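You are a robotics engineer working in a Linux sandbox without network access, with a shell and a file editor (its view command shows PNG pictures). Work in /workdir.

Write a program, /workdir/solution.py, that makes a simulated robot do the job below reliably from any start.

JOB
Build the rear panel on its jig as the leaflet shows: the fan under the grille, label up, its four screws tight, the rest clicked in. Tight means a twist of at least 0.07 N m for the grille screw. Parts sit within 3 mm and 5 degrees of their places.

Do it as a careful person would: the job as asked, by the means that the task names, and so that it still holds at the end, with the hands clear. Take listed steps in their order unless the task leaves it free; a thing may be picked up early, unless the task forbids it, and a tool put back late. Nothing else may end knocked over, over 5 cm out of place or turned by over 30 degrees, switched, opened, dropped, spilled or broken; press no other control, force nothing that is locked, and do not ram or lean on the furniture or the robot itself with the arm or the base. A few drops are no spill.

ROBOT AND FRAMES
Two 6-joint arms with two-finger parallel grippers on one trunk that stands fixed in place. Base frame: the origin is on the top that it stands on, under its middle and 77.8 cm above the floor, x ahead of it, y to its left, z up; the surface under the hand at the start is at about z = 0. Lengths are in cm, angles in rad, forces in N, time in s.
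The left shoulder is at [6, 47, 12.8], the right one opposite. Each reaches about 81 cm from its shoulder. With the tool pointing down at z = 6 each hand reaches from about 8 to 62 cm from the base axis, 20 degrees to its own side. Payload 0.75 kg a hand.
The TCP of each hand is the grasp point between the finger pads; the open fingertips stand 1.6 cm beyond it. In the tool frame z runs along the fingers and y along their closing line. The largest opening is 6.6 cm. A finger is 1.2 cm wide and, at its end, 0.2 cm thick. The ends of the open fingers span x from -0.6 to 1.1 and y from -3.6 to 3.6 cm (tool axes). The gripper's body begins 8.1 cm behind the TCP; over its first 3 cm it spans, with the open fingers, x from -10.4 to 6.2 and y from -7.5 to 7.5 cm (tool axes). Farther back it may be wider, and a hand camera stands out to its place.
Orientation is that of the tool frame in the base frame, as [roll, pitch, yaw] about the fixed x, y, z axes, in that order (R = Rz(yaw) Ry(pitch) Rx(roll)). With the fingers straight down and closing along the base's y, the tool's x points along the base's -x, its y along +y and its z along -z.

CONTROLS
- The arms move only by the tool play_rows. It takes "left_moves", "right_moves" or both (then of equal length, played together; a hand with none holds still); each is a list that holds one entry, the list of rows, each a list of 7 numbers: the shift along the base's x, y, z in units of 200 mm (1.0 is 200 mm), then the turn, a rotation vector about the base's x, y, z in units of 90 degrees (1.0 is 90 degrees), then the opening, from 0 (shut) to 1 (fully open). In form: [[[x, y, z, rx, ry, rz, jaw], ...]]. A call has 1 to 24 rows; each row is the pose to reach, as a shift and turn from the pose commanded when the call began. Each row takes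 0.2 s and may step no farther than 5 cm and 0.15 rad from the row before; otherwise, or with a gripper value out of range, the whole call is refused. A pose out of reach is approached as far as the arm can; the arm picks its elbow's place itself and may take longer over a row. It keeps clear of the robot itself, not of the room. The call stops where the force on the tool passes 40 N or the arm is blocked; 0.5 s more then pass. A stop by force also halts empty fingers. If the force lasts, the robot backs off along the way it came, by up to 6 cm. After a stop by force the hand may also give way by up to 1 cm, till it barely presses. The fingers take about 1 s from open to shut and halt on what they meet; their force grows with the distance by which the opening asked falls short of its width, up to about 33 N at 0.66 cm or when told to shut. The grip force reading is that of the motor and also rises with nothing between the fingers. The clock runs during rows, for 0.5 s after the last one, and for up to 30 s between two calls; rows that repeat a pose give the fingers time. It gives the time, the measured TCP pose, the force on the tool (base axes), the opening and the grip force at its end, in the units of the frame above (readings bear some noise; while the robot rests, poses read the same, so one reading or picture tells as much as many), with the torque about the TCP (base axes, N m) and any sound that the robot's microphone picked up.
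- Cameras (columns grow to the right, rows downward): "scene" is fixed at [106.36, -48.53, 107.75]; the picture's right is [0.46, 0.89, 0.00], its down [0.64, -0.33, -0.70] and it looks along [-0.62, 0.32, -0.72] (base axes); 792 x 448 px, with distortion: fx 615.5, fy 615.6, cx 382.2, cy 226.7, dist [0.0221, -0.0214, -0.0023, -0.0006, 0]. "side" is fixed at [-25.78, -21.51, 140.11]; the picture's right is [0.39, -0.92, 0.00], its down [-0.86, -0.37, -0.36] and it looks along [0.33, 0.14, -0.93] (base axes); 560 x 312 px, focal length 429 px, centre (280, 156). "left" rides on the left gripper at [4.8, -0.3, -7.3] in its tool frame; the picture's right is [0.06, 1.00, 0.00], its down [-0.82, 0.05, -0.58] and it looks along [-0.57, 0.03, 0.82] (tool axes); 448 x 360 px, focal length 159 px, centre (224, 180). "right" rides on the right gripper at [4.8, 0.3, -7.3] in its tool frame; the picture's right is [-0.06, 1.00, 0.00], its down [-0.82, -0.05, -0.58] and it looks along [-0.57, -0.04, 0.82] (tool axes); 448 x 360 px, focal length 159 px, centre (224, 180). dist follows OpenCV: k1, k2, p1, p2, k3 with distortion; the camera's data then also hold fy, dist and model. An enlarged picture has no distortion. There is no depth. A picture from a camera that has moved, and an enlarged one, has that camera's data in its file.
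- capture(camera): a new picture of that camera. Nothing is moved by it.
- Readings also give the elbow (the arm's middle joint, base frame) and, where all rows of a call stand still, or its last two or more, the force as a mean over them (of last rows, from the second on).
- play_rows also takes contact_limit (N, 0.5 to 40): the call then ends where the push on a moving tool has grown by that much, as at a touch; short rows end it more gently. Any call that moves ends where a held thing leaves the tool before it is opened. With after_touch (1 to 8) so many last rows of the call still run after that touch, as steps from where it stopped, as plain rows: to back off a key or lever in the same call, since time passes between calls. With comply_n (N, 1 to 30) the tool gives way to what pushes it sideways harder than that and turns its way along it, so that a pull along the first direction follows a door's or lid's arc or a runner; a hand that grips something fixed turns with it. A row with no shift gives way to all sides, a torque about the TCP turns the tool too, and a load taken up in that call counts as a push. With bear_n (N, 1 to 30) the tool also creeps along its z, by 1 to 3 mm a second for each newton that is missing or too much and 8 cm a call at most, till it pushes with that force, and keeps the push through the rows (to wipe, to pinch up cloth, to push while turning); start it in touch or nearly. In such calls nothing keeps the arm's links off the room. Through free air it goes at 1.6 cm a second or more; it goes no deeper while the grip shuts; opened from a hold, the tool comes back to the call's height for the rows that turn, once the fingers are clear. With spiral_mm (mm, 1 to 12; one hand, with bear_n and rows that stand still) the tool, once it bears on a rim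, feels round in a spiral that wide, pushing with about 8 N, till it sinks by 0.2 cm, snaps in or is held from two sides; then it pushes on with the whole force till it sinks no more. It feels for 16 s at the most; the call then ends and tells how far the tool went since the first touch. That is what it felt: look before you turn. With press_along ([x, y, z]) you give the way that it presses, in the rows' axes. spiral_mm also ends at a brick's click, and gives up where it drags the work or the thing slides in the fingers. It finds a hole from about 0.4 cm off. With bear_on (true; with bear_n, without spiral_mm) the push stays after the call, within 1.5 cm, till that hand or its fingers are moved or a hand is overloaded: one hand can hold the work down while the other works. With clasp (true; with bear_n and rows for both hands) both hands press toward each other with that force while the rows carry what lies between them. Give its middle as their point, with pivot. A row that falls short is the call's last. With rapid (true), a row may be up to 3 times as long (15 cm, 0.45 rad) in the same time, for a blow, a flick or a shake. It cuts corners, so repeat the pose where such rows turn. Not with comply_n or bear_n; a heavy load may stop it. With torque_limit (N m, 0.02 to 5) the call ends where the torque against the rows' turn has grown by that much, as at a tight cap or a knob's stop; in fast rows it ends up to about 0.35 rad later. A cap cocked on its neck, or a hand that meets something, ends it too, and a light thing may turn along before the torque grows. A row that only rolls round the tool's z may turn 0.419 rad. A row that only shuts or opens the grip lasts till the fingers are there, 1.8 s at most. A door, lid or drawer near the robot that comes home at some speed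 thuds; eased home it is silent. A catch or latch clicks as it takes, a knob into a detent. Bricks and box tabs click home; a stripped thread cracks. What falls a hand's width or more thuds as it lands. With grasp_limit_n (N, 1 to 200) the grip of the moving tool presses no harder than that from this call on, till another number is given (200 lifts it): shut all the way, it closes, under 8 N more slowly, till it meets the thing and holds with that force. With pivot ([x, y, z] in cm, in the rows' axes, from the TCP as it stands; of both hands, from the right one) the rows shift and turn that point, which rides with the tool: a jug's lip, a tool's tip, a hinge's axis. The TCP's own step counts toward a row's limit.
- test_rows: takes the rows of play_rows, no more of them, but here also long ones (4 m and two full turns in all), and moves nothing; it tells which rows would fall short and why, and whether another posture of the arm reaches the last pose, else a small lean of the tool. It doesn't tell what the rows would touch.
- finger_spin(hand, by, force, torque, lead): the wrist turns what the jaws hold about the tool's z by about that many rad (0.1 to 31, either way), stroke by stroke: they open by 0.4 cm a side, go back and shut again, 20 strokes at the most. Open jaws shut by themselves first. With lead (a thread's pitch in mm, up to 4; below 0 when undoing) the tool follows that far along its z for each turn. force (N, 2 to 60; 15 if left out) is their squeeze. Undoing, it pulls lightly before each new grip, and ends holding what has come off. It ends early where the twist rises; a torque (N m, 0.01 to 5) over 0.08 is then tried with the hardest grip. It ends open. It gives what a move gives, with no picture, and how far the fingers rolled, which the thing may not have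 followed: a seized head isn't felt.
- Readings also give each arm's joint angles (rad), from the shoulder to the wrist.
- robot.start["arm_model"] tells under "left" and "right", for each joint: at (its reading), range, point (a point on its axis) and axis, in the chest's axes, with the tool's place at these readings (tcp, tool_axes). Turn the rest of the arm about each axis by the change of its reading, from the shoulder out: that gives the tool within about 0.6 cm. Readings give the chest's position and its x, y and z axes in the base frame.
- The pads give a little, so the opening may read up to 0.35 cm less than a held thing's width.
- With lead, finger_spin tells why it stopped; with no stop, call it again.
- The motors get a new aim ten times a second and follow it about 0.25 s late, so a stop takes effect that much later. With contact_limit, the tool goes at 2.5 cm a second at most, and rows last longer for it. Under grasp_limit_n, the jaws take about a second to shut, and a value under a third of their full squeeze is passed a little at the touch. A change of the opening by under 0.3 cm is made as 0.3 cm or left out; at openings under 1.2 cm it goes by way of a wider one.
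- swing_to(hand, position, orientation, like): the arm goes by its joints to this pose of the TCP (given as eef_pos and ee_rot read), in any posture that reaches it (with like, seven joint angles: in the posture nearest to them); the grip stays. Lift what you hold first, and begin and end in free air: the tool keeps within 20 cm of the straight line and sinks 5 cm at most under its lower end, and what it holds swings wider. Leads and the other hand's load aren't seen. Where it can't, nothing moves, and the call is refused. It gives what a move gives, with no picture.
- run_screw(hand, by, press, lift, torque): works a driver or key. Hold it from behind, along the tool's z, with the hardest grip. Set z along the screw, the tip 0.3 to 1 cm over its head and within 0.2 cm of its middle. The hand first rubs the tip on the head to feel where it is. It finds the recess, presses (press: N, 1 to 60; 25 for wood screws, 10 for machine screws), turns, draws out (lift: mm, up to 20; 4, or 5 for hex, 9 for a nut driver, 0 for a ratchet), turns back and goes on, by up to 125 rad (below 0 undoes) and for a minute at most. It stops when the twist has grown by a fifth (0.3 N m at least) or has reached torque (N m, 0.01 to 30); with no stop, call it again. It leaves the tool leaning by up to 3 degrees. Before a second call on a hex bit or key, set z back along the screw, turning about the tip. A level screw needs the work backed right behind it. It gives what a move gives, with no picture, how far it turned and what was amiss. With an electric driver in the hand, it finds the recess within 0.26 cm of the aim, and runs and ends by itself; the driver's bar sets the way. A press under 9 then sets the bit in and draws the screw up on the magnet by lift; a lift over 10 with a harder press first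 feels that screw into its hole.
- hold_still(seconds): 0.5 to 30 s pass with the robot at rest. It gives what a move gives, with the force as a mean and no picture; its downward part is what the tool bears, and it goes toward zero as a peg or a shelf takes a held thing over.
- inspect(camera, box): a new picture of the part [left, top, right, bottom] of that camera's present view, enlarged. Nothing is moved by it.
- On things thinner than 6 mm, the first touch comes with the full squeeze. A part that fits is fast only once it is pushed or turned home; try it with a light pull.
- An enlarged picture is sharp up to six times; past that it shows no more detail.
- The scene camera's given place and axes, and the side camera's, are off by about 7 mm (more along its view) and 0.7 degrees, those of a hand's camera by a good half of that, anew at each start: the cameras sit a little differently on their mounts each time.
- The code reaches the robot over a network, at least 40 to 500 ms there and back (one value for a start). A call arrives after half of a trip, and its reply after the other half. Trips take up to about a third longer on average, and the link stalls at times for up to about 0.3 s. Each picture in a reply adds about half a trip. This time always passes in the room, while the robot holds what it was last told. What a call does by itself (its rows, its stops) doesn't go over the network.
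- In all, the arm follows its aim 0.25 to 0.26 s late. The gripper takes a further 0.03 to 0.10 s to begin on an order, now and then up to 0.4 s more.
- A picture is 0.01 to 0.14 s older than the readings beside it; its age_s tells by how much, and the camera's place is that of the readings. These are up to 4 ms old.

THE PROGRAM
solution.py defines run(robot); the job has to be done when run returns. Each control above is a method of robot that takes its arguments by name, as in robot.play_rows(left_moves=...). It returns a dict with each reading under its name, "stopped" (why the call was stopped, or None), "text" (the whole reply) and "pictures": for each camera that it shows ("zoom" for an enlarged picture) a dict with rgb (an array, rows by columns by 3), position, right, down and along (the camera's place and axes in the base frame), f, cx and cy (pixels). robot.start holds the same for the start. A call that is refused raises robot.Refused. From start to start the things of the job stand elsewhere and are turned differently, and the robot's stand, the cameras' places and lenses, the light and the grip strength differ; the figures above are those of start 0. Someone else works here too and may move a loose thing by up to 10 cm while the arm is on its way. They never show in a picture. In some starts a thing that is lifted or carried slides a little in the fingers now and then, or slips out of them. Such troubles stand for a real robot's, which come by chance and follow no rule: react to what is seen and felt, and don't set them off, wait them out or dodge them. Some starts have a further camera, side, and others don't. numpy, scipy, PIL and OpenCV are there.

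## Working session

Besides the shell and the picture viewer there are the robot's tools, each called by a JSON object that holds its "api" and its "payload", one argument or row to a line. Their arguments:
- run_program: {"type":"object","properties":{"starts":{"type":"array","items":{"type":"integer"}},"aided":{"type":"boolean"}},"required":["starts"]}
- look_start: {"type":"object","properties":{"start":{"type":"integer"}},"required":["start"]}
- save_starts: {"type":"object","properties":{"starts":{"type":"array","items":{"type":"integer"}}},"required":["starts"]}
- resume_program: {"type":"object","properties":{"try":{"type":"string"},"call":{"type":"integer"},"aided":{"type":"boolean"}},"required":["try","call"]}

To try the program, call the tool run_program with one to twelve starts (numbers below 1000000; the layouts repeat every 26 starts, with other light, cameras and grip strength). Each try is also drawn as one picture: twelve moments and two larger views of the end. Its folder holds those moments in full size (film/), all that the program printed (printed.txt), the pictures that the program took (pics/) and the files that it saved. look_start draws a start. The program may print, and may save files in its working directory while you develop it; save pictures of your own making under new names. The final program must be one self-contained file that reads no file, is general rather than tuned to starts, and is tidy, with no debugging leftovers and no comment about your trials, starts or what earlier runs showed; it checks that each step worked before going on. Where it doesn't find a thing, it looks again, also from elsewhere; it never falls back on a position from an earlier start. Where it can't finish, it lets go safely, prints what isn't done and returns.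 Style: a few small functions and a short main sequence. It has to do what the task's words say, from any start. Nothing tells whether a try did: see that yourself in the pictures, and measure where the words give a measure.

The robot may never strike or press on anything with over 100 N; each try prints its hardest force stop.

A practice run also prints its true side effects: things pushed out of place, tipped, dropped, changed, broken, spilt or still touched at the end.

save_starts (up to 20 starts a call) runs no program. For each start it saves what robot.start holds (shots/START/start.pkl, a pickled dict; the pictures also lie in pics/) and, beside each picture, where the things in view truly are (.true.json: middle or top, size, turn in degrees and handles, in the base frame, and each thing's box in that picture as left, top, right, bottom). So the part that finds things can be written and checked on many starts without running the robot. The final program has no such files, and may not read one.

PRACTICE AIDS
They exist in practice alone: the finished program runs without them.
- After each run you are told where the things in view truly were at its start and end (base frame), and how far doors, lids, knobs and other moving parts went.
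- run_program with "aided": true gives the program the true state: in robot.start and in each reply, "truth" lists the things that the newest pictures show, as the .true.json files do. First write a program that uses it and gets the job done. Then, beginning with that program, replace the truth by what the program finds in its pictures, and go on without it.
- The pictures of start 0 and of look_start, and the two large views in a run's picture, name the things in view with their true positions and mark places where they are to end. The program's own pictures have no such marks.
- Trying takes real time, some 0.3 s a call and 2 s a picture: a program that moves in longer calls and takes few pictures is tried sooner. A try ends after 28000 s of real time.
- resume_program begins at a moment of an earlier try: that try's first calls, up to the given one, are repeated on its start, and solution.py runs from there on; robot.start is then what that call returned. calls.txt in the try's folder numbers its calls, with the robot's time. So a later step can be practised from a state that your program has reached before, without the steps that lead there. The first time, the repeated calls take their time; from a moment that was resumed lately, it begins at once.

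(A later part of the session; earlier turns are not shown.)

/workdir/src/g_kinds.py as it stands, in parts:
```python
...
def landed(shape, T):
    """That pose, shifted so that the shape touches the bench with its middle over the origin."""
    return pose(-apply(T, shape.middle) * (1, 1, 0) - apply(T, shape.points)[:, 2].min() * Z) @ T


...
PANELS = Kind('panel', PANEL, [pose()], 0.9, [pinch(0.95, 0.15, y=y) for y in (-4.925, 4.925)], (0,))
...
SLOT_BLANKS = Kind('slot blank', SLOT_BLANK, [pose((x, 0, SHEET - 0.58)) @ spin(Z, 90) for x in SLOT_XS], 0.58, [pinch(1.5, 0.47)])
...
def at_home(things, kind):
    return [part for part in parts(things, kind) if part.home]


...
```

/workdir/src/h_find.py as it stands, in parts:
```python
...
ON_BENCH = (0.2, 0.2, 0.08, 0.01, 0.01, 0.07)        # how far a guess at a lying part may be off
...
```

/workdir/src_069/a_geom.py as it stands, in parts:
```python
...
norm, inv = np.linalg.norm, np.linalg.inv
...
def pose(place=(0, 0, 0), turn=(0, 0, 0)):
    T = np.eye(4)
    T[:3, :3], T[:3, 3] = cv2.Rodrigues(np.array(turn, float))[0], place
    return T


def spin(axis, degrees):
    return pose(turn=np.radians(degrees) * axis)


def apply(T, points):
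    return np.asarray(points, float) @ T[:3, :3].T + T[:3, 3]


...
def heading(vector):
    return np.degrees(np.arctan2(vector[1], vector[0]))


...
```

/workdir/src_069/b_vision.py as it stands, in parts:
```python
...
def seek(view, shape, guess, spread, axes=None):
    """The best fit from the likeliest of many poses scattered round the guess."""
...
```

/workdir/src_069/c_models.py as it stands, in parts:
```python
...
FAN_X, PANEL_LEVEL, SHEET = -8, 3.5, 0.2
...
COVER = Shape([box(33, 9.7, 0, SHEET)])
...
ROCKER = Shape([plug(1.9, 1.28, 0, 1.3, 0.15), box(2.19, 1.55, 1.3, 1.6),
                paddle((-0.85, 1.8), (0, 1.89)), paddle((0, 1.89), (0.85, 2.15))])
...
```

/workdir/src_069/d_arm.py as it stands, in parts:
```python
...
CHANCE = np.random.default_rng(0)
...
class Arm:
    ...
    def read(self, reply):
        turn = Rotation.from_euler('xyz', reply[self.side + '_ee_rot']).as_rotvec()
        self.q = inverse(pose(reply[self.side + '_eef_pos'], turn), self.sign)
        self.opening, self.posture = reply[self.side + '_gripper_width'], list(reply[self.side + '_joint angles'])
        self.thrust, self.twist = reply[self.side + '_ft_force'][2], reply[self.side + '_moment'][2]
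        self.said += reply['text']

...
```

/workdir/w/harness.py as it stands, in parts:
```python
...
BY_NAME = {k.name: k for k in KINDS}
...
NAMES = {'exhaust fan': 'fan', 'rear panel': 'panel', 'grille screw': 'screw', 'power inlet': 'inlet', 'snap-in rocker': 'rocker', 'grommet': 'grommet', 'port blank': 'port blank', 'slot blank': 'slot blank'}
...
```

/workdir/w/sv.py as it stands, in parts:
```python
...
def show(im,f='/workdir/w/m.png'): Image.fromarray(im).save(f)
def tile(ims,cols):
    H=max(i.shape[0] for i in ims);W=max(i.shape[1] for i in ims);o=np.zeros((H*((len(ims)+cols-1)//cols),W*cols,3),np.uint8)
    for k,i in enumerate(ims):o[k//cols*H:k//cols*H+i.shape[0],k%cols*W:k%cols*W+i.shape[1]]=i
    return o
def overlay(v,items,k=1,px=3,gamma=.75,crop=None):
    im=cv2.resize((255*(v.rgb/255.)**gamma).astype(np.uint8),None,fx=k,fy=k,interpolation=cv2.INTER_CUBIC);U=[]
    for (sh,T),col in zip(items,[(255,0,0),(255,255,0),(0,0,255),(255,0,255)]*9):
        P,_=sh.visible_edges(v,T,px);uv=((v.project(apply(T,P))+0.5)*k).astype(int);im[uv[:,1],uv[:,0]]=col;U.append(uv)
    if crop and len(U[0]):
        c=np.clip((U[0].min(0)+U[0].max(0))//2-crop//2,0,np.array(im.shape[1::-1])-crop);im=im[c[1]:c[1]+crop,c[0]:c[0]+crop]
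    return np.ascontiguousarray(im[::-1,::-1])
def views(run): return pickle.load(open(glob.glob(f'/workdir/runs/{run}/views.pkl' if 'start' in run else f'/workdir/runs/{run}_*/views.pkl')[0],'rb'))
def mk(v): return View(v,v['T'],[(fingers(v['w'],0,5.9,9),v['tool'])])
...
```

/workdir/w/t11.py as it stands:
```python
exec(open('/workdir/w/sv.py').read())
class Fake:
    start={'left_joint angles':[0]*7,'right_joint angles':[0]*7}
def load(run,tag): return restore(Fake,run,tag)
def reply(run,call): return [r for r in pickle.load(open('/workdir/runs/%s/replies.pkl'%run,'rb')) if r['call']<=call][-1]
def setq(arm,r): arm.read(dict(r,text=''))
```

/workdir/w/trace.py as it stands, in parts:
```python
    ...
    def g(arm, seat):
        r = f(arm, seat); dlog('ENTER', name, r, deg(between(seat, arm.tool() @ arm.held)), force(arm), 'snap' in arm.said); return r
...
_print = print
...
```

View /workdir/w/m.png

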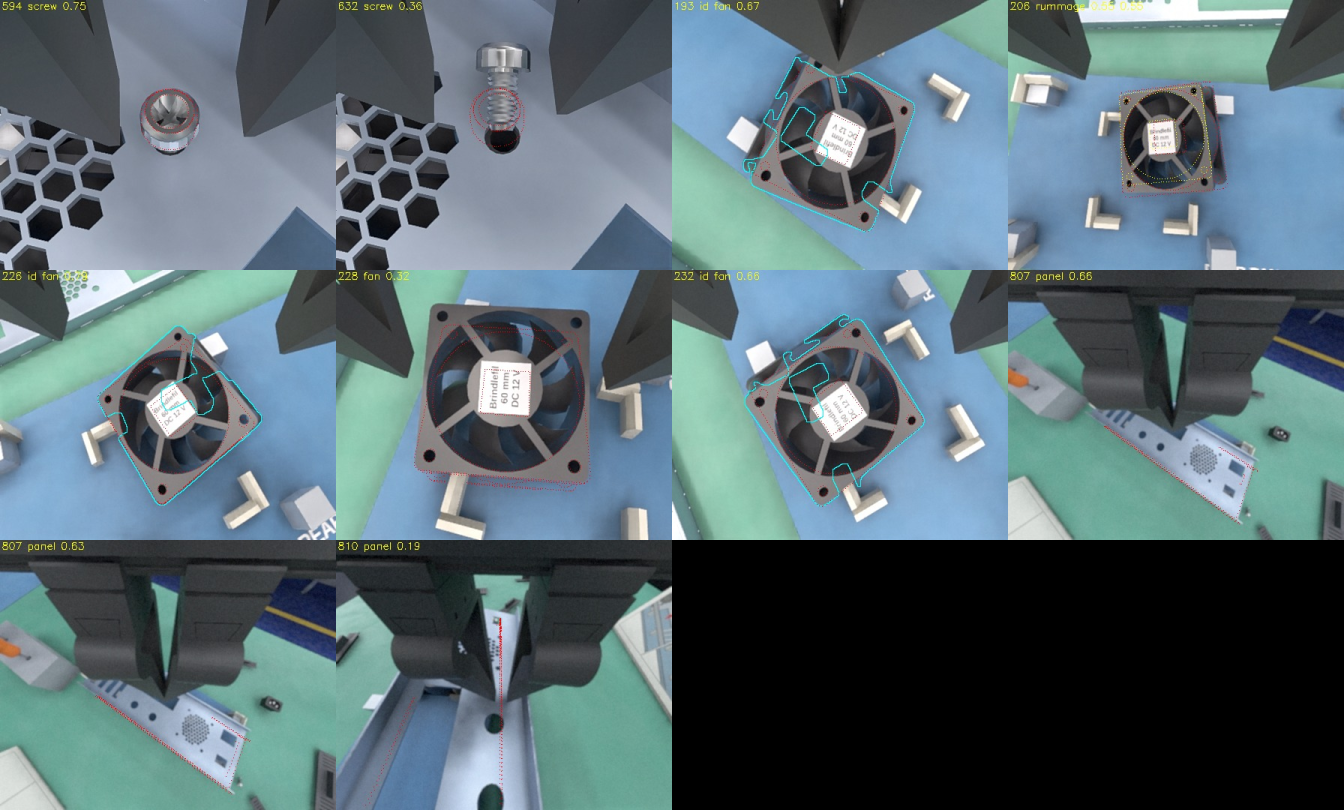

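```bash
cd /workdir
cat > w/t30.py <<'E'
exec(open('/workdir/w/t11.py').read())
rows = []
for d in sorted(glob.glob('/workdir/runs/068_start*')) + glob.glob('/workdir/runs/076_start3[16]'):
    V = pickle.load(open(d + '/views.pkl', 'rb')); F = pickle.load(open(d + '/fits.pkl', 'rb')); out = []
    for f in F:
        if f['shape'] == 'rocker' and len(f['args']) == 1 and f['args'][0][0] == 0.2 and f['share'] > .5:
            view = mk(V[f['view']]); g = seek(view, ROCKER, f['T'] @ spin(Z, 180), ON_BENCH); h = seek(view, ROCKER, f['T'], ON_BENCH)
            out.append('%s%.2f/%.2f' % ('U' if f['T'][2, 2] > .9 else 'L', h.share, g.share))
    _print(d[-7:], *out)
E
python w/t30.py; for r in 067 068 069; do for d in runs/${r}_start*; do grep -h "FITTED rocker" $d/dev.txt | sed 's/.*\], \(\S*\), .*/\1/' | tr '\n' ' '; done; done
```

```text
start12 L0.83/0.74 L0.85/0.70 L0.80/0.66 U0.80/0.66 U0.77/0.66
start13 L0.69/0.54 U0.70/0.53 U0.74/0.63
start14 L0.76/0.58 U0.75/0.56 U0.77/0.60
start15 L0.73/0.53 U0.74/0.56 U0.70/0.60
start16 L0.70/0.60 L0.80/0.69 L0.76/0.58 U0.73/0.56 U0.72/0.64
start17 L0.91/0.80 L0.88/0.82 L0.66/0.53 U0.72/0.55 U0.75/0.66
start18 L0.67/0.58 U0.70/0.51 U0.77/0.66
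start19
start20 L0.85/0.74 L0.83/0.72 L0.78/0.61 U0.71/0.53 U0.74/0.67
start21 L0.73/0.59 U0.75/0.55 U0.76/0.64
start22 L0.62/0.52 L0.54/0.45 L0.72/0.55 U0.71/0.63
start23 L0.69/0.63 L0.74/0.55 L0.77/0.61 U0.83/0.68 U0.71/0.62
start36 L0.79/0.63 U0.84/0.71 U0.76/0.64 U0.66/0.75 U0.71/0.79 U0.59/0.68
start31 L0.64/0.56 U0.75/0.56 U0.72/0.67 U0.78/0.64 U0.77/0.65 U0.77/0.66
-90.0 -90.0 -90.0 -90.0 -90.0 -90.0 -90.0 -90.0 -90.0 -90.0 -90.0 -90.0 -90.0 -90.0 -89.0 -90.0 -90.0 -90.0 -90.0 -90.0 -90.0 -90.0 -90.0 -90.0 -90.0 -90.0 -90.0 -90.0 
```

```bash
cd /workdir; cat > w/t31.py <<'E'
exec(open('/workdir/w/t11.py').read())
import re
def rum(view, kind, last, covered, n=300):
    middle = apply(last, kind.shape.middle); fits = []
    for _ in range(n):
        tilt = CHANCE.normal(0, 0.04 if covered else 0.2, 3) * (1, 1, 0)
        turn = pose(turn=tilt) @ spin(Z, CHANCE.normal(heading(last[:3, 0]), 10 if len(kind.rests) == 1 else 180)) @ kind.rests[CHANCE.integers(len(kind.rests))]
        level = PANEL_LEVEL + SHEET - max(CHANCE.normal(0, kind.entry), 0) if covered else CHANCE.uniform(0, 3.5)
        guess = pose((*CHANCE.normal(middle[:2], 1.5), level)) @ landed(kind.shape, turn)
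        fits.append(seek(view, kind.shape, guess, (0.4, 0.4, 0.1 if covered else 0.4, 0.07, 0.07, 0.1)))
    fits.sort(key=lambda f: -f.share)
    again = [seek(view, kind.shape, f.T, (0.4, 0.4, 0.1 if covered else 0.4, 0.1, 0.1, 0.1)) for f in fits[:15]]
    return sorted(fits + again, key=lambda f: -f.share)
ims = []
for run, name in (('27', 'fan'), ('33', 'fan'), ('34', 'fan'), ('30', 'fan'), ('31', 'slot blank'), ('30', 'panel')):
    d = '/workdir/runs/076_start' + run; V = pickle.load(open(d + '/views.pkl', 'rb')); kind = BY_NAME[name]
    calls = [int(m[1]) for m in re.finditer(r'\[(\d+)\] RUMMAGE ' + name, open(d + '/dev.txt').read())] or [807]
    v = [v for v in V if v['call'] <= calls[0]][-1]; view = mk(v)
    t = min([t for t in v['truth'] if NAMES.get(t['name']) == name and 'yaw' in t], key=lambda t: norm(np.array(t['centre']) - (26, 0, 4)))
    last = pose(np.array(t['centre']) + (.8, .5, 1)) @ spin(Z, -90 + 90 * (kind is SLOT_BLANKS))
    if kind is SLOT_BLANKS: view.blockers += [(COVER, p.T) for p in at_home(load('076_start' + run, 'end')[1], PANELS)]
    t0 = time.time(); fits = rum(view, kind, last, kind is SLOT_BLANKS); f = fits[0]
    _print(run, name, t['centre'], t['yaw'], t['tilt'], '->', apply(f.T, kind.shape.middle), '%.0f %.0f' % (heading(f.T[:3, 0]), np.degrees(np.arccos(f.T[2, 2]))), np.array([g.share for g in fits[:40:4]]), '%.0f s' % (time.time() - t0))
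    ims.append(overlay(view, [(kind.shape, f.T)]))
show(tile(ims, 3))
E
python w/t31.py
```

```text
27 fan [28.0, 14.5, 3.4] -81.0 26 -> [27.55 14.48  3.48] -82 26 [0.84 0.84 0.84 0.83 0.83 0.63 0.62 0.61 0.59 0.57] 32 s
33 fan [27.9, 14.4, 3.4] -81.0 26 -> [28.   14.58  3.42] -81 26 [0.81 0.81 0.8  0.71 0.65 0.64 0.63 0.6  0.6  0.59] 28 s
34 fan [28.4, 4.6, 3.4] -85.0 26 -> [28.6   4.78  3.45] -85 26 [0.76 0.76 0.75 0.72 0.69 0.66 0.65 0.64 0.62 0.62] 27 s
30 fan [27.8, 5.0, 3.5] -103.0 26 -> [27.45  5.16  3.4 ] -103 26 [0.73 0.71 0.62 0.61 0.6  0.6  0.58 0.58 0.56 0.55] 26 s
31 slot blank [26.3, -6.1, 4.1] 106.0 50 -> [26.32 -6.91  3.49] 1 7 [0.83 0.82 0.8  0.77 0.67 0.65 0.64 0.63 0.63 0.63] 16 s
30 panel [27.5, -0.4, 4.9] -89.0 7 -> [27.44 -0.36  4.95] -88 8 [0.89 0.88 0.87 0.87 0.86 0.86 0.85 0.84 0.84 0.83] 25 s
```

View /workdir/w/m.png

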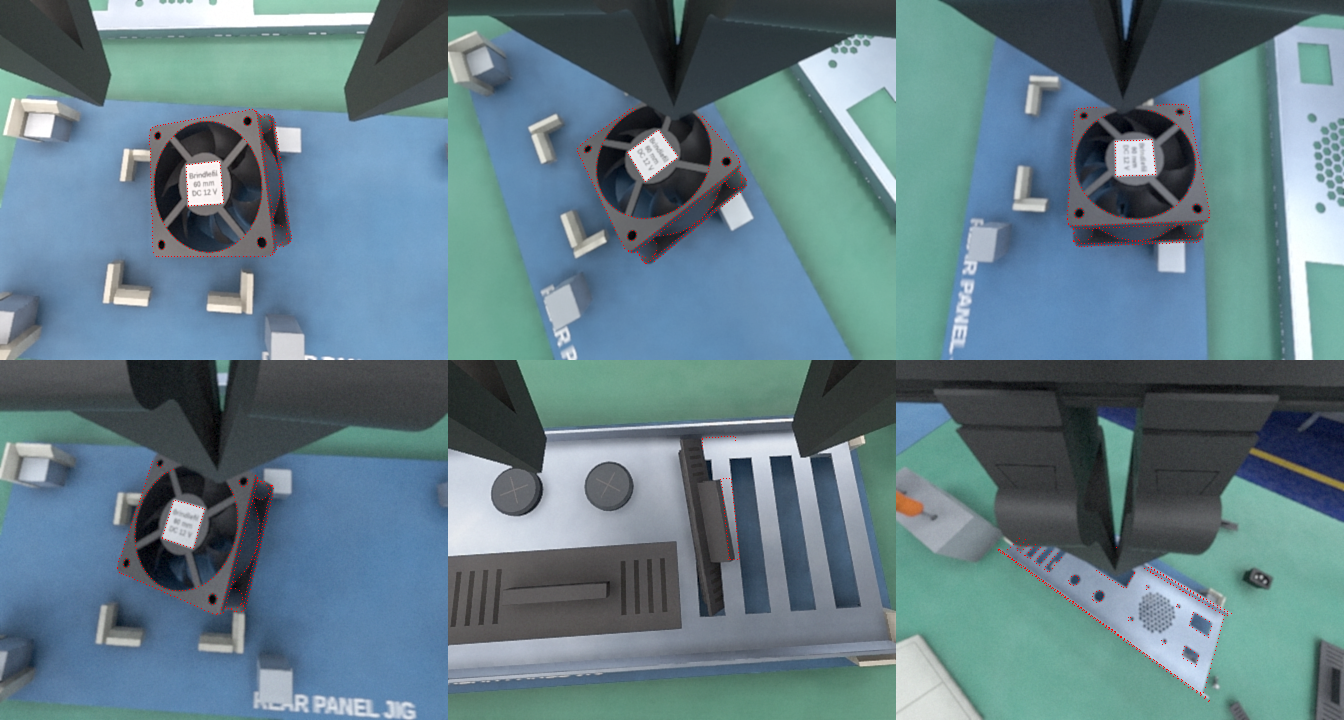

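```bash
cd /workdir && wc -l src/*.py && cat src/k_job.py
```

```text
  111 src/a_geom.py
  218 src/b_vision.py
   64 src/c_models.py
  283 src/d_arm.py
  116 src/e_calib.py
   25 src/f_room.py
   78 src/g_kinds.py
  221 src/h_find.py
  109 src/i_plan.py
  246 src/j_handle.py
  155 src/k_job.py
 1626 total


# ---------------------------------------------------------------- tightening

SWEEP, SLACK = 2.65, 1.7                             # of a stroke either way; the opening between strokes
TWIST, MOST_TWIST = 0.10, 0.35                       # N m read at a tight screw, the wrist's friction included; to stop at
THREAD, PITCH = 6 * 2 * np.pi, 0.07                  # the turn that takes a standing screw to its seat
SPARE = 8                                            # so much more, in case the thread caught late


def roll(arm, angle, rows, **options):
    """Turns the last joint alone to that angle; higher is clockwise from above."""
    aims = np.tile(inverse(arm.aim, arm.sign), (2, 1))
    aims[1, 5] = arm.sign * angle
    arm.play(np.linspace(*aims, 1 + rows)[1:], **options)


def over_screw(arm, seat):
    """The upright hand round a screw, its finger ends on the sheet and its last joint wound back."""
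    T = pose(seat[:3, 3] + (SCREWS.entry - 0.05) * Z) @ DOWN @ pose(-TIP[2] * Z)
    return T @ pose(turn=(-SWEEP - arm.sign * arm.joints(T)[5]) * Z)


def stroke(arm, screw, hold, angle, force):
    """Pinches the screw, the fingers pressing on the sheet with that force, and turns it. Gives the twist it met."""
    roll(arm, -SWEEP, 1 + int((arm.sign * arm.q[5] + SWEEP) / 0.39))
    arm.alight(hold, TIP * Z, 0.08, 0)
    arm.jaw = 0
    arm.press(arm.q, TIP, force)
    gripped = arm.opening > 0.7
    if gripped:
        roll(arm, angle - SWEEP, 10 + int(2 * angle), torque_limit=MOST_TWIST)
        screw.turned += arm.sign * arm.q[5] + SWEEP
    twist = arm.twist
    if force > 10:
        arm.relax()
    arm.grip(SLACK)
    if not gripped:
        back_off(arm)
        raise Trouble('the fingers miss the screw')
    return twist


def tighten(arms, doubt, screw, seat):
    """Runs a screw down with the fingers, then tightens it in the middle of their pads, where they hold best."""
    arm = max(arms, key=lambda arm: arm.gaps(arm.joints(over_screw(arm, seat))[None], SLACK, 0, arm.things)[0])
    arm.jaw, twists = SLACK, []
    arm.travel(raised(over_screw(arm, seat), 2))
    seen = in_seat(arm, screw, raised(seat, -PITCH * min(screw.turned, THREAD) / 2 / np.pi))
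    if seen is None and doubt > 1:
        raise Lost(screw)
    hold = over_screw(arm, seat if seen is None else pose((*seen[:2, 3], seat[2, 3])))
    arm.settle(raised(hold, 0.8), point=TIP * Z)
    while screw.turned < THREAD + SPARE:
        stroke(arm, screw, hold @ pose(-0.1 * X), 2 * SWEEP, 3)
    while len(twists) < 3 or np.mean(twists[-3:]) < TWIST and len(twists) < 7:
        stroke(arm, screw, hold @ pose(-TIP[0] * X), 1.3, 15)
        twists.append(stroke(arm, screw, hold @ pose(-TIP[0] * X), 0.8, 3))
    back_off(arm)
    seen = in_seat(arm, screw, raised(seat, -PITCH * THREAD / 2 / np.pi))
    screw.tight = np.mean(twists[-3:]) >= TWIST and (seen is None or seen[2, 3] < screw.T[2, 3] + 0.2)


# ---------------------------------------------------------------- the job

PATIENCE = 30                                        # tries at one step


def loose(things, kind):
    return [part for part in parts(things, kind) if not part.home]


def fetch(arms, doubt, kind, seat):
    """Looks for a part of this kind that has not been found so far."""
    search(arms, arms[0].things, seat, [kind])


def install(arms, doubt, kind, seat):
    """Moves a part of this kind toward the seat, and into it if it can."""
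    choice = sorted(loose(arms[0].things, kind), key=lambda part: norm(part.middle() - seat[:3, 3]))
    move(arms, doubt, choice[doubt // 2 % len(choice)], seat, True)


def pending(things, mounted):
    """The steps that are not done, in the leaflet's order: each a name, a function and its arguments."""
    for part in [part for kind in KINDS for part in loose(things, kind)]:
        if ground(things, part.middle()) == 1 and part.kind is not PANELS:
            yield 'clear the jig', move, part, mounted @ part.kind.seats[0], False
    for kind in KINDS:
        seated = {number: part for number, seat in enumerate(kind.seats) for part in parts(things, kind)
                  if part.home and norm((part.T - mounted @ seat)[:3, 3]) < 1}
        for number, seat in enumerate(kind.seats):
            if number not in seated:
                yield 'fit %s %d' % (kind.name, number + 1), install if loose(things, kind) else fetch, kind, mounted @ seat
        for number, seat in enumerate(kind.seats if kind is SCREWS else []):
            if number not in seated or not seated[number].tight:
                yield 'tighten screw %d' % (number + 1), tighten, seated.get(number), mounted @ seat


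def free_hands(arms):
    """Lifts a hand that is left close to something, and puts down what it holds."""
    for arm in arms:
        if arm.gaps(arm.q[None], arm.opening, 0)[0] < 0.5:
            arm.slide(raised(arm.tool(), HOVER), learn=False)
        if arm.load:
            put_aside(arm)


def build(arms, things, mounted):
    """Takes the first open step till none is left. After a mishap it frees the hands and finds what was lost."""
    tries, doubts, lost = Counter(), Counter(), []
    while pending_step := next(pending(things, mounted), None):
        name, step, *arguments = pending_step
        tries[name] += PATIENCE // 3 if step is fetch and not lost else 1
        if tries[name] > PATIENCE:
            return
        try:
            laden = any(arm.load for arm in arms)
            free_hands(arms)
            if lost:
                search(arms, things, lost[-1].T, [lost.pop().kind])
            elif not laden:
                step(arms, doubts[name], *arguments)
        except (Trouble, arms[0].robot.Refused) as trouble:
            print('%s: %s' % (name, trouble))
            doubts[name] += 1
            if isinstance(trouble, Lost):
                things.remove(trouble.part)
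                lost.append(trouble.part)


def withdraw(arms):
    """Puts down what is still held and parks both arms, as far as that can be done."""
    for step in (free_hands, lambda arms: park(arms[0]), lambda arms: park(arms[1])):
        try:
            step(arms)
        except (Trouble, arms[0].robot.Refused) as trouble:
            print('While withdrawing:', trouble)


def run(robot):
    unknown = unknown_things()
    things = robot_things() + unknown
    arms = [Arm(robot, side, things) for side in ('left', 'right')]
    try:
        wake(arms)
        jig = calibrate(arms, things)
        survey(arms, things, jig, unknown)
        mounted = raised(jig.T, PANEL_LEVEL)
        build(arms, things, mounted)
        undone = [name for name, *_ in pending(things, mounted)]
    except (Trouble, robot.Refused) as trouble:
        undone = ['the panel, as %s' % trouble]
    withdraw(arms)
    print('Not done: ' + ', '.join(undone) if undone else 'The rear panel is built.')
```

```bash
cd /workdir && cat src/j_handle.py
```

```text
# ---------------------------------------------------------------- picking up and setting down

IN_HAND = np.array([0.15, 0.08, 0.1, 0.04, 0.1, 0.04])         # how far a part may shift as it is pinched
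CLOSE_BY = np.array([0.1, 0.1, 0.03, 0.005, 0.005, 0.005])      # how far the calibration may be off


def watch(arm, part, margin=1.5):
    """An enlarged view of the part, with what may stand in front of it."""
    view = arm.look(part.middle(), 2 * part.shape.radius + margin)
    view.blockers += [(thing.shape, thing.T) for thing in arm.things if thing is not part
                      and thing.shape.distance(apply(inv(thing.T), part.middle())) < part.shape.radius + 5]
    return view


def trusted(fit, part, share):
    """Whether a fit finds that share of the edges. The panel's flanges fit anywhere along it, so its holes must too."""
    return fit.share > share and (part.kind is not PANELS or fit.crosswise > 0.62)


def locate(arm, part):
    """Measures afresh where a loose part lies."""
    fit = seek(watch(arm, part, 3), part.shape, part.T, ON_BENCH)
    if not trusted(fit, part, 0.3 if part.kind is SCREWS else 0.55) or fit.crosswise < 0.6 * fit.share:
        raise Lost(part)
    part.T = fit.T


def in_fingers(arm, view, spread):
    """The load's fit in the view, also tried nearer and farther."""
    part, axes = arm.load, arm.tool() @ pose(TIP - 0.5 * Z)
    T = seek(view, part.shape, part.T, spread, axes).T
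    line = apply(T, part.shape.middle) - view.T[:3, 3]
    return max((Fit(view, part.shape, part.T, spread, (3, 2, 2), axes, pose(share * line) @ T)
                for share in np.linspace(-0.04, 0.04, 7)), key=lambda fit: fit.snug - fit.strain / 3)


def gauge(arm):
    """Measures how the load sits in the fingers."""
    part, view = arm.load, watch(arm, arm.load)
    fit = in_fingers(arm, view, IN_HAND)
    if not trusted(fit, part, 0.45):
        wider = in_fingers(arm, view, 3 * IN_HAND)
        fit = wider if wider.share + wider.crosswise > fit.share + fit.crosswise + 0.2 else fit
    if not trusted(fit, part, 0.3):
        raise Trouble('the %s sits askew in the fingers' % part.kind.name)
    part.T, arm.held = fit.T, inv(arm.tool()) @ fit.T


def back_off(arm):
    arm.slide(arm.tool() @ pose(-HOVER * Z), learn=False)


def pick(part, arm, grip, width):
    arm.jaw = gape(width)
    arm.travel(part.T @ grip @ pose(-HOVER * Z))
    locate(arm, part)
    hold = part.T @ grip
    over = bottom(hold, fingers(arm.jaw, 0, 1).points) - bottom(part.T, part.shape.points)
    arm.settle(hold @ pose(-1.5 * Z), 0.1)
    arm.slide(raised(hold, 0.35 - min(over, 0.35)), 0.2, learn=False)
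    if over > 0.35:
        arm.settle(hold, 0.08)
    else:
        arm.alight(raised(hold, -over), TIP, 0.08, 0.05)
    arm.grip(0)
    if arm.opening < max(width - 1.2, SHUT):
        arm.grip(gape(width))
        back_off(arm)
        raise Lost(part)
    arm.load, arm.held, arm.pinch = part, inv(arm.tool()) @ part.T, max(width, arm.opening)
    arm.slide(raised(arm.tool(), HOVER))


def hold_at(arm, T, tolerance):
    arm.settle(T @ inv(arm.held), tolerance, arm.held[:3, 3])


def let_go(arm):
    arm.load = None
    arm.grip(gape(arm.pinch))
    back_off(arm)


def set_down(arm, T):
    part = arm.load
    arm.travel(raised(T, HOVER) @ inv(arm.held))
    hold_at(arm, raised(T, 0.5), 0.15)
    arm.slide(T @ inv(arm.held), 0.2, learn=False)
    let_go(arm)
    if not any(np.allclose(T[2, 2:], rest[2, 2:]) for rest in part.kind.rests):
        raise Lost(part)                             # it topples, so it is looked for afresh
    locate(arm, part)


def handiest(arm, places):
    """Of these poses and their twins, the one in which the load is best put down as it is held."""
    costs, twins = hold_costs(arm, arm.load, places, inv(arm.held)[None], np.array([arm.pinch]), -0.15)
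    if not np.isfinite(costs).any():
        raise Trouble('the %s cannot be put down as it is held' % arm.load.kind.name)
    best = (costs[:, 0] + 0.03 * norm(places[:, :3, 3] - arm.load.T[:3, 3], axis=1)).argmin()
    return places[best] @ arm.load.kind.twins[twins[best, 0]]


def put_aside(arm):
    """Puts the load down on the bench: on one of its rests, or else just as it hangs."""
    part = arm.load
    try:
        place = handiest(arm, stages(part, arm.things, part.kind.rests + part.kind.drops))
    except Trouble:
        place = handiest(arm, stages(part, arm.things, [raised(landed(part.shape, part.T), 0.3)]))
    set_down(arm, place)


def move(arms, doubt, part, seat, direct):
    """Moves the part to a spot from which its seat is easier to get to; with direct, into the seat if it can."""
    planned = plan(arms, part, seat, direct, doubt)
    if not planned:
        arm, grip, width = makeshift(arms, part)
        pick(part, arm, grip, width)
        return put_aside(arm)
    arm, grip, part.T, target, final = planned
    pick(part, arm, part.kind.grips[grip], part.kind.widths[grip])
    gauge(arm)
    return fit_in(arm, seat) if final else set_down(arm, target)


# ---------------------------------------------------------------- fitting

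def sighted(arm, seat):
    """The load's seat as the camera sees it from here, going by the panel or the jig, and most by its own rim."""
    base = [thing for thing in arm.things if thing.shape is JIG or thing.shape is PANEL and thing.home][-1]
    kind, T = arm.load.kind, base.T
    view = arm.look(seat[:3, 3], 2 * kind.shape.radius + 6)
    view.blockers += [(thing.shape, thing.T) for thing in arm.things if isinstance(thing, Part) and thing is not base
                      and (thing is arm.load or thing.home and thing.kind is not FANS)]
    for spread, reach in ((CLOSE_BY, np.inf), (CLOSE_BY * (1, 1, 0.3, 0.2, 0.2, 1), kind.shape.radius)):
        view.scope = raised(seat, kind.entry)[:3, 3], reach
        fit = seek(view, base.shape, T, spread, pose(seat[:3, 3]))
        T = fit.T if fit.share > 0.4 else T
    return T @ inv(base.T) @ seat


def height(arm, seat):
    """How far the load's foot is above the seat."""
    return (arm.tool() @ arm.held)[2, 3] - seat[2, 3]


def lay_in(arm, seat):
    hold_at(arm, raised(seat, arm.load.kind.entry + 0.4), 0.08)
    arm.slide(raised(seat, -0.1) @ inv(arm.held), 0.15, learn=False)
    return height(arm, seat) < 0.35


def press_home(arm, point, depth):
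    """Presses that point of the tool harder and harder toward a place so far below, till something snaps."""
    q = arm.joints(raised(arm.tool(), -depth))
    for force in range(15, 60, 5):
        if 'snap' in arm.said or arm.thrust > 30 or not arm.press(q, point, force):
            break
    snapped = 'snap' in arm.said
    arm.relax()
    return snapped


def thumb(arm, seat):
    """Lets go of a part that slides in the fingers, and presses on its top with their ends."""
    part, tool = arm.load, seat @ inv(arm.held)
    T = pose(seat[:3, 3] - apply(tool, TIP)) @ tool
    T = raised(T, seat[2, 3] + part.shape.points[:, 2].max() - bottom(T, finger_section(0, 0)))
    let_go(arm)
    arm.grip(arm.pinch - 0.7)
    arm.alight(T, TIP, 0.08, 0.1)
    if not press_home(arm, TIP, 0):
        raise Trouble('the %s does not click' % part.kind.name)
    return True


def click_in(arm, seat):
    """Feels a part into its hole and presses it home."""
    hold_at(arm, raised(seat, arm.load.kind.entry + 0.25), 0.05)
    arm.play([inverse(arm.aim, arm.sign)] * 3, bear_n=10, spiral_mm=4, press_along=[0, 0, -1])
    if 'snap' in arm.said or height(arm, seat) < 0.65 and press_home(arm, arm.held[:3, 3], height(arm, seat)):
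        return True
    return arm.pinch > 2 and height(arm, seat) < 0.25 and thumb(arm, seat)


def stand_in(arm, seat):
    """Lowers a screw into its hole, trying places close round it. It stays low, as the thread may have caught."""
    ahead = spin(Z, heading(seat[:3, 3] - arm.camera(arm.q, arm.errors)[:3, 3]))
    for aside in ((-0.06, 0, 0), (-0.09, 0.06, 0), (-0.09, -0.06, 0), (0, 0, 0), (-0.16, 0, 0)):
        mouth = pose(apply(ahead, aside)) @ raised(seat, SCREWS.entry)
        arm.alight(mouth @ inv(arm.held), arm.held[:3, 3], 0.04, SCREWS.entry)
        for _ in range(2):
            if height(arm, seat) > 0.12:
                aim = inverse(arm.aim, arm.sign)
                arm.play(np.linspace(aim, arm.dipped(aim, 0.4), 4))
        gauge(arm)
        if height(arm, seat) < 0.25 and arm.load.T[2, 2] > 0.98:
            return True
        arm.follow([arm.dipped(arm.q, height(arm, seat) - 0.9)], learn=False)
    return False


def in_seat(arm, part, seat):
    """The pose of a part as it is seen in this seat; None if it is not seen there."""
    part.T = seat
    view = watch(arm, part)
    view.blockers += [(COVER, panel.T) for panel in at_home(arm.things, PANELS)]
    fit = seek(view, part.shape, seat, (0.06, 0.06, 0.2, 0.03, 0.03, 0.02))
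    return fit.T if trusted(fit, part, 0.5) else None


def check_seat(arm, part, seat):
    """Looks whether a part that was let go sits in its seat, if need be from other sides too."""
    for turn in (0, 35, -70):
        if turn:
            arm.slide(raised(arm.tool(), 1) @ spin(Z, turn), 1)
        seen = in_seat(arm, part, seat)
        if seen is not None and norm(apply(seen, part.shape.points) - apply(seat, part.shape.points), axis=1).max() < 0.35:
            return
    if seen is None:
        raise Lost(part)
    part.T = seen
    raise Trouble('the %s does not sit right' % part.kind.name)


def fit_in(arm, seat):
    """Puts the load into its seat and lets go."""
    part, kind = arm.load, arm.load.kind
    enter = {FANS: lay_in, PANELS: lay_in, SCREWS: stand_in}.get(kind, click_in)
    seat = handiest(arm, seat[None])
    arm.travel(raised(seat, kind.entry + 2) @ inv(arm.held))
    for _ in range(2 if kind is SCREWS else 4):
        gauge(arm)
        hold_at(arm, raised(seat, kind.entry + 0.8), 0.15)
        gauge(arm)
        aim = seat if kind is PANELS else sighted(arm, seat)
        if enter(arm, aim):
            let_go(arm)
            check_seat(arm, part, aim)
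            part.T, part.home = seat, True
            return
        arm.slide(raised(arm.tool(), kind.entry + 0.8 - height(arm, seat)), learn=False)
    raise Trouble('the %s does not go in' % kind.name)
```

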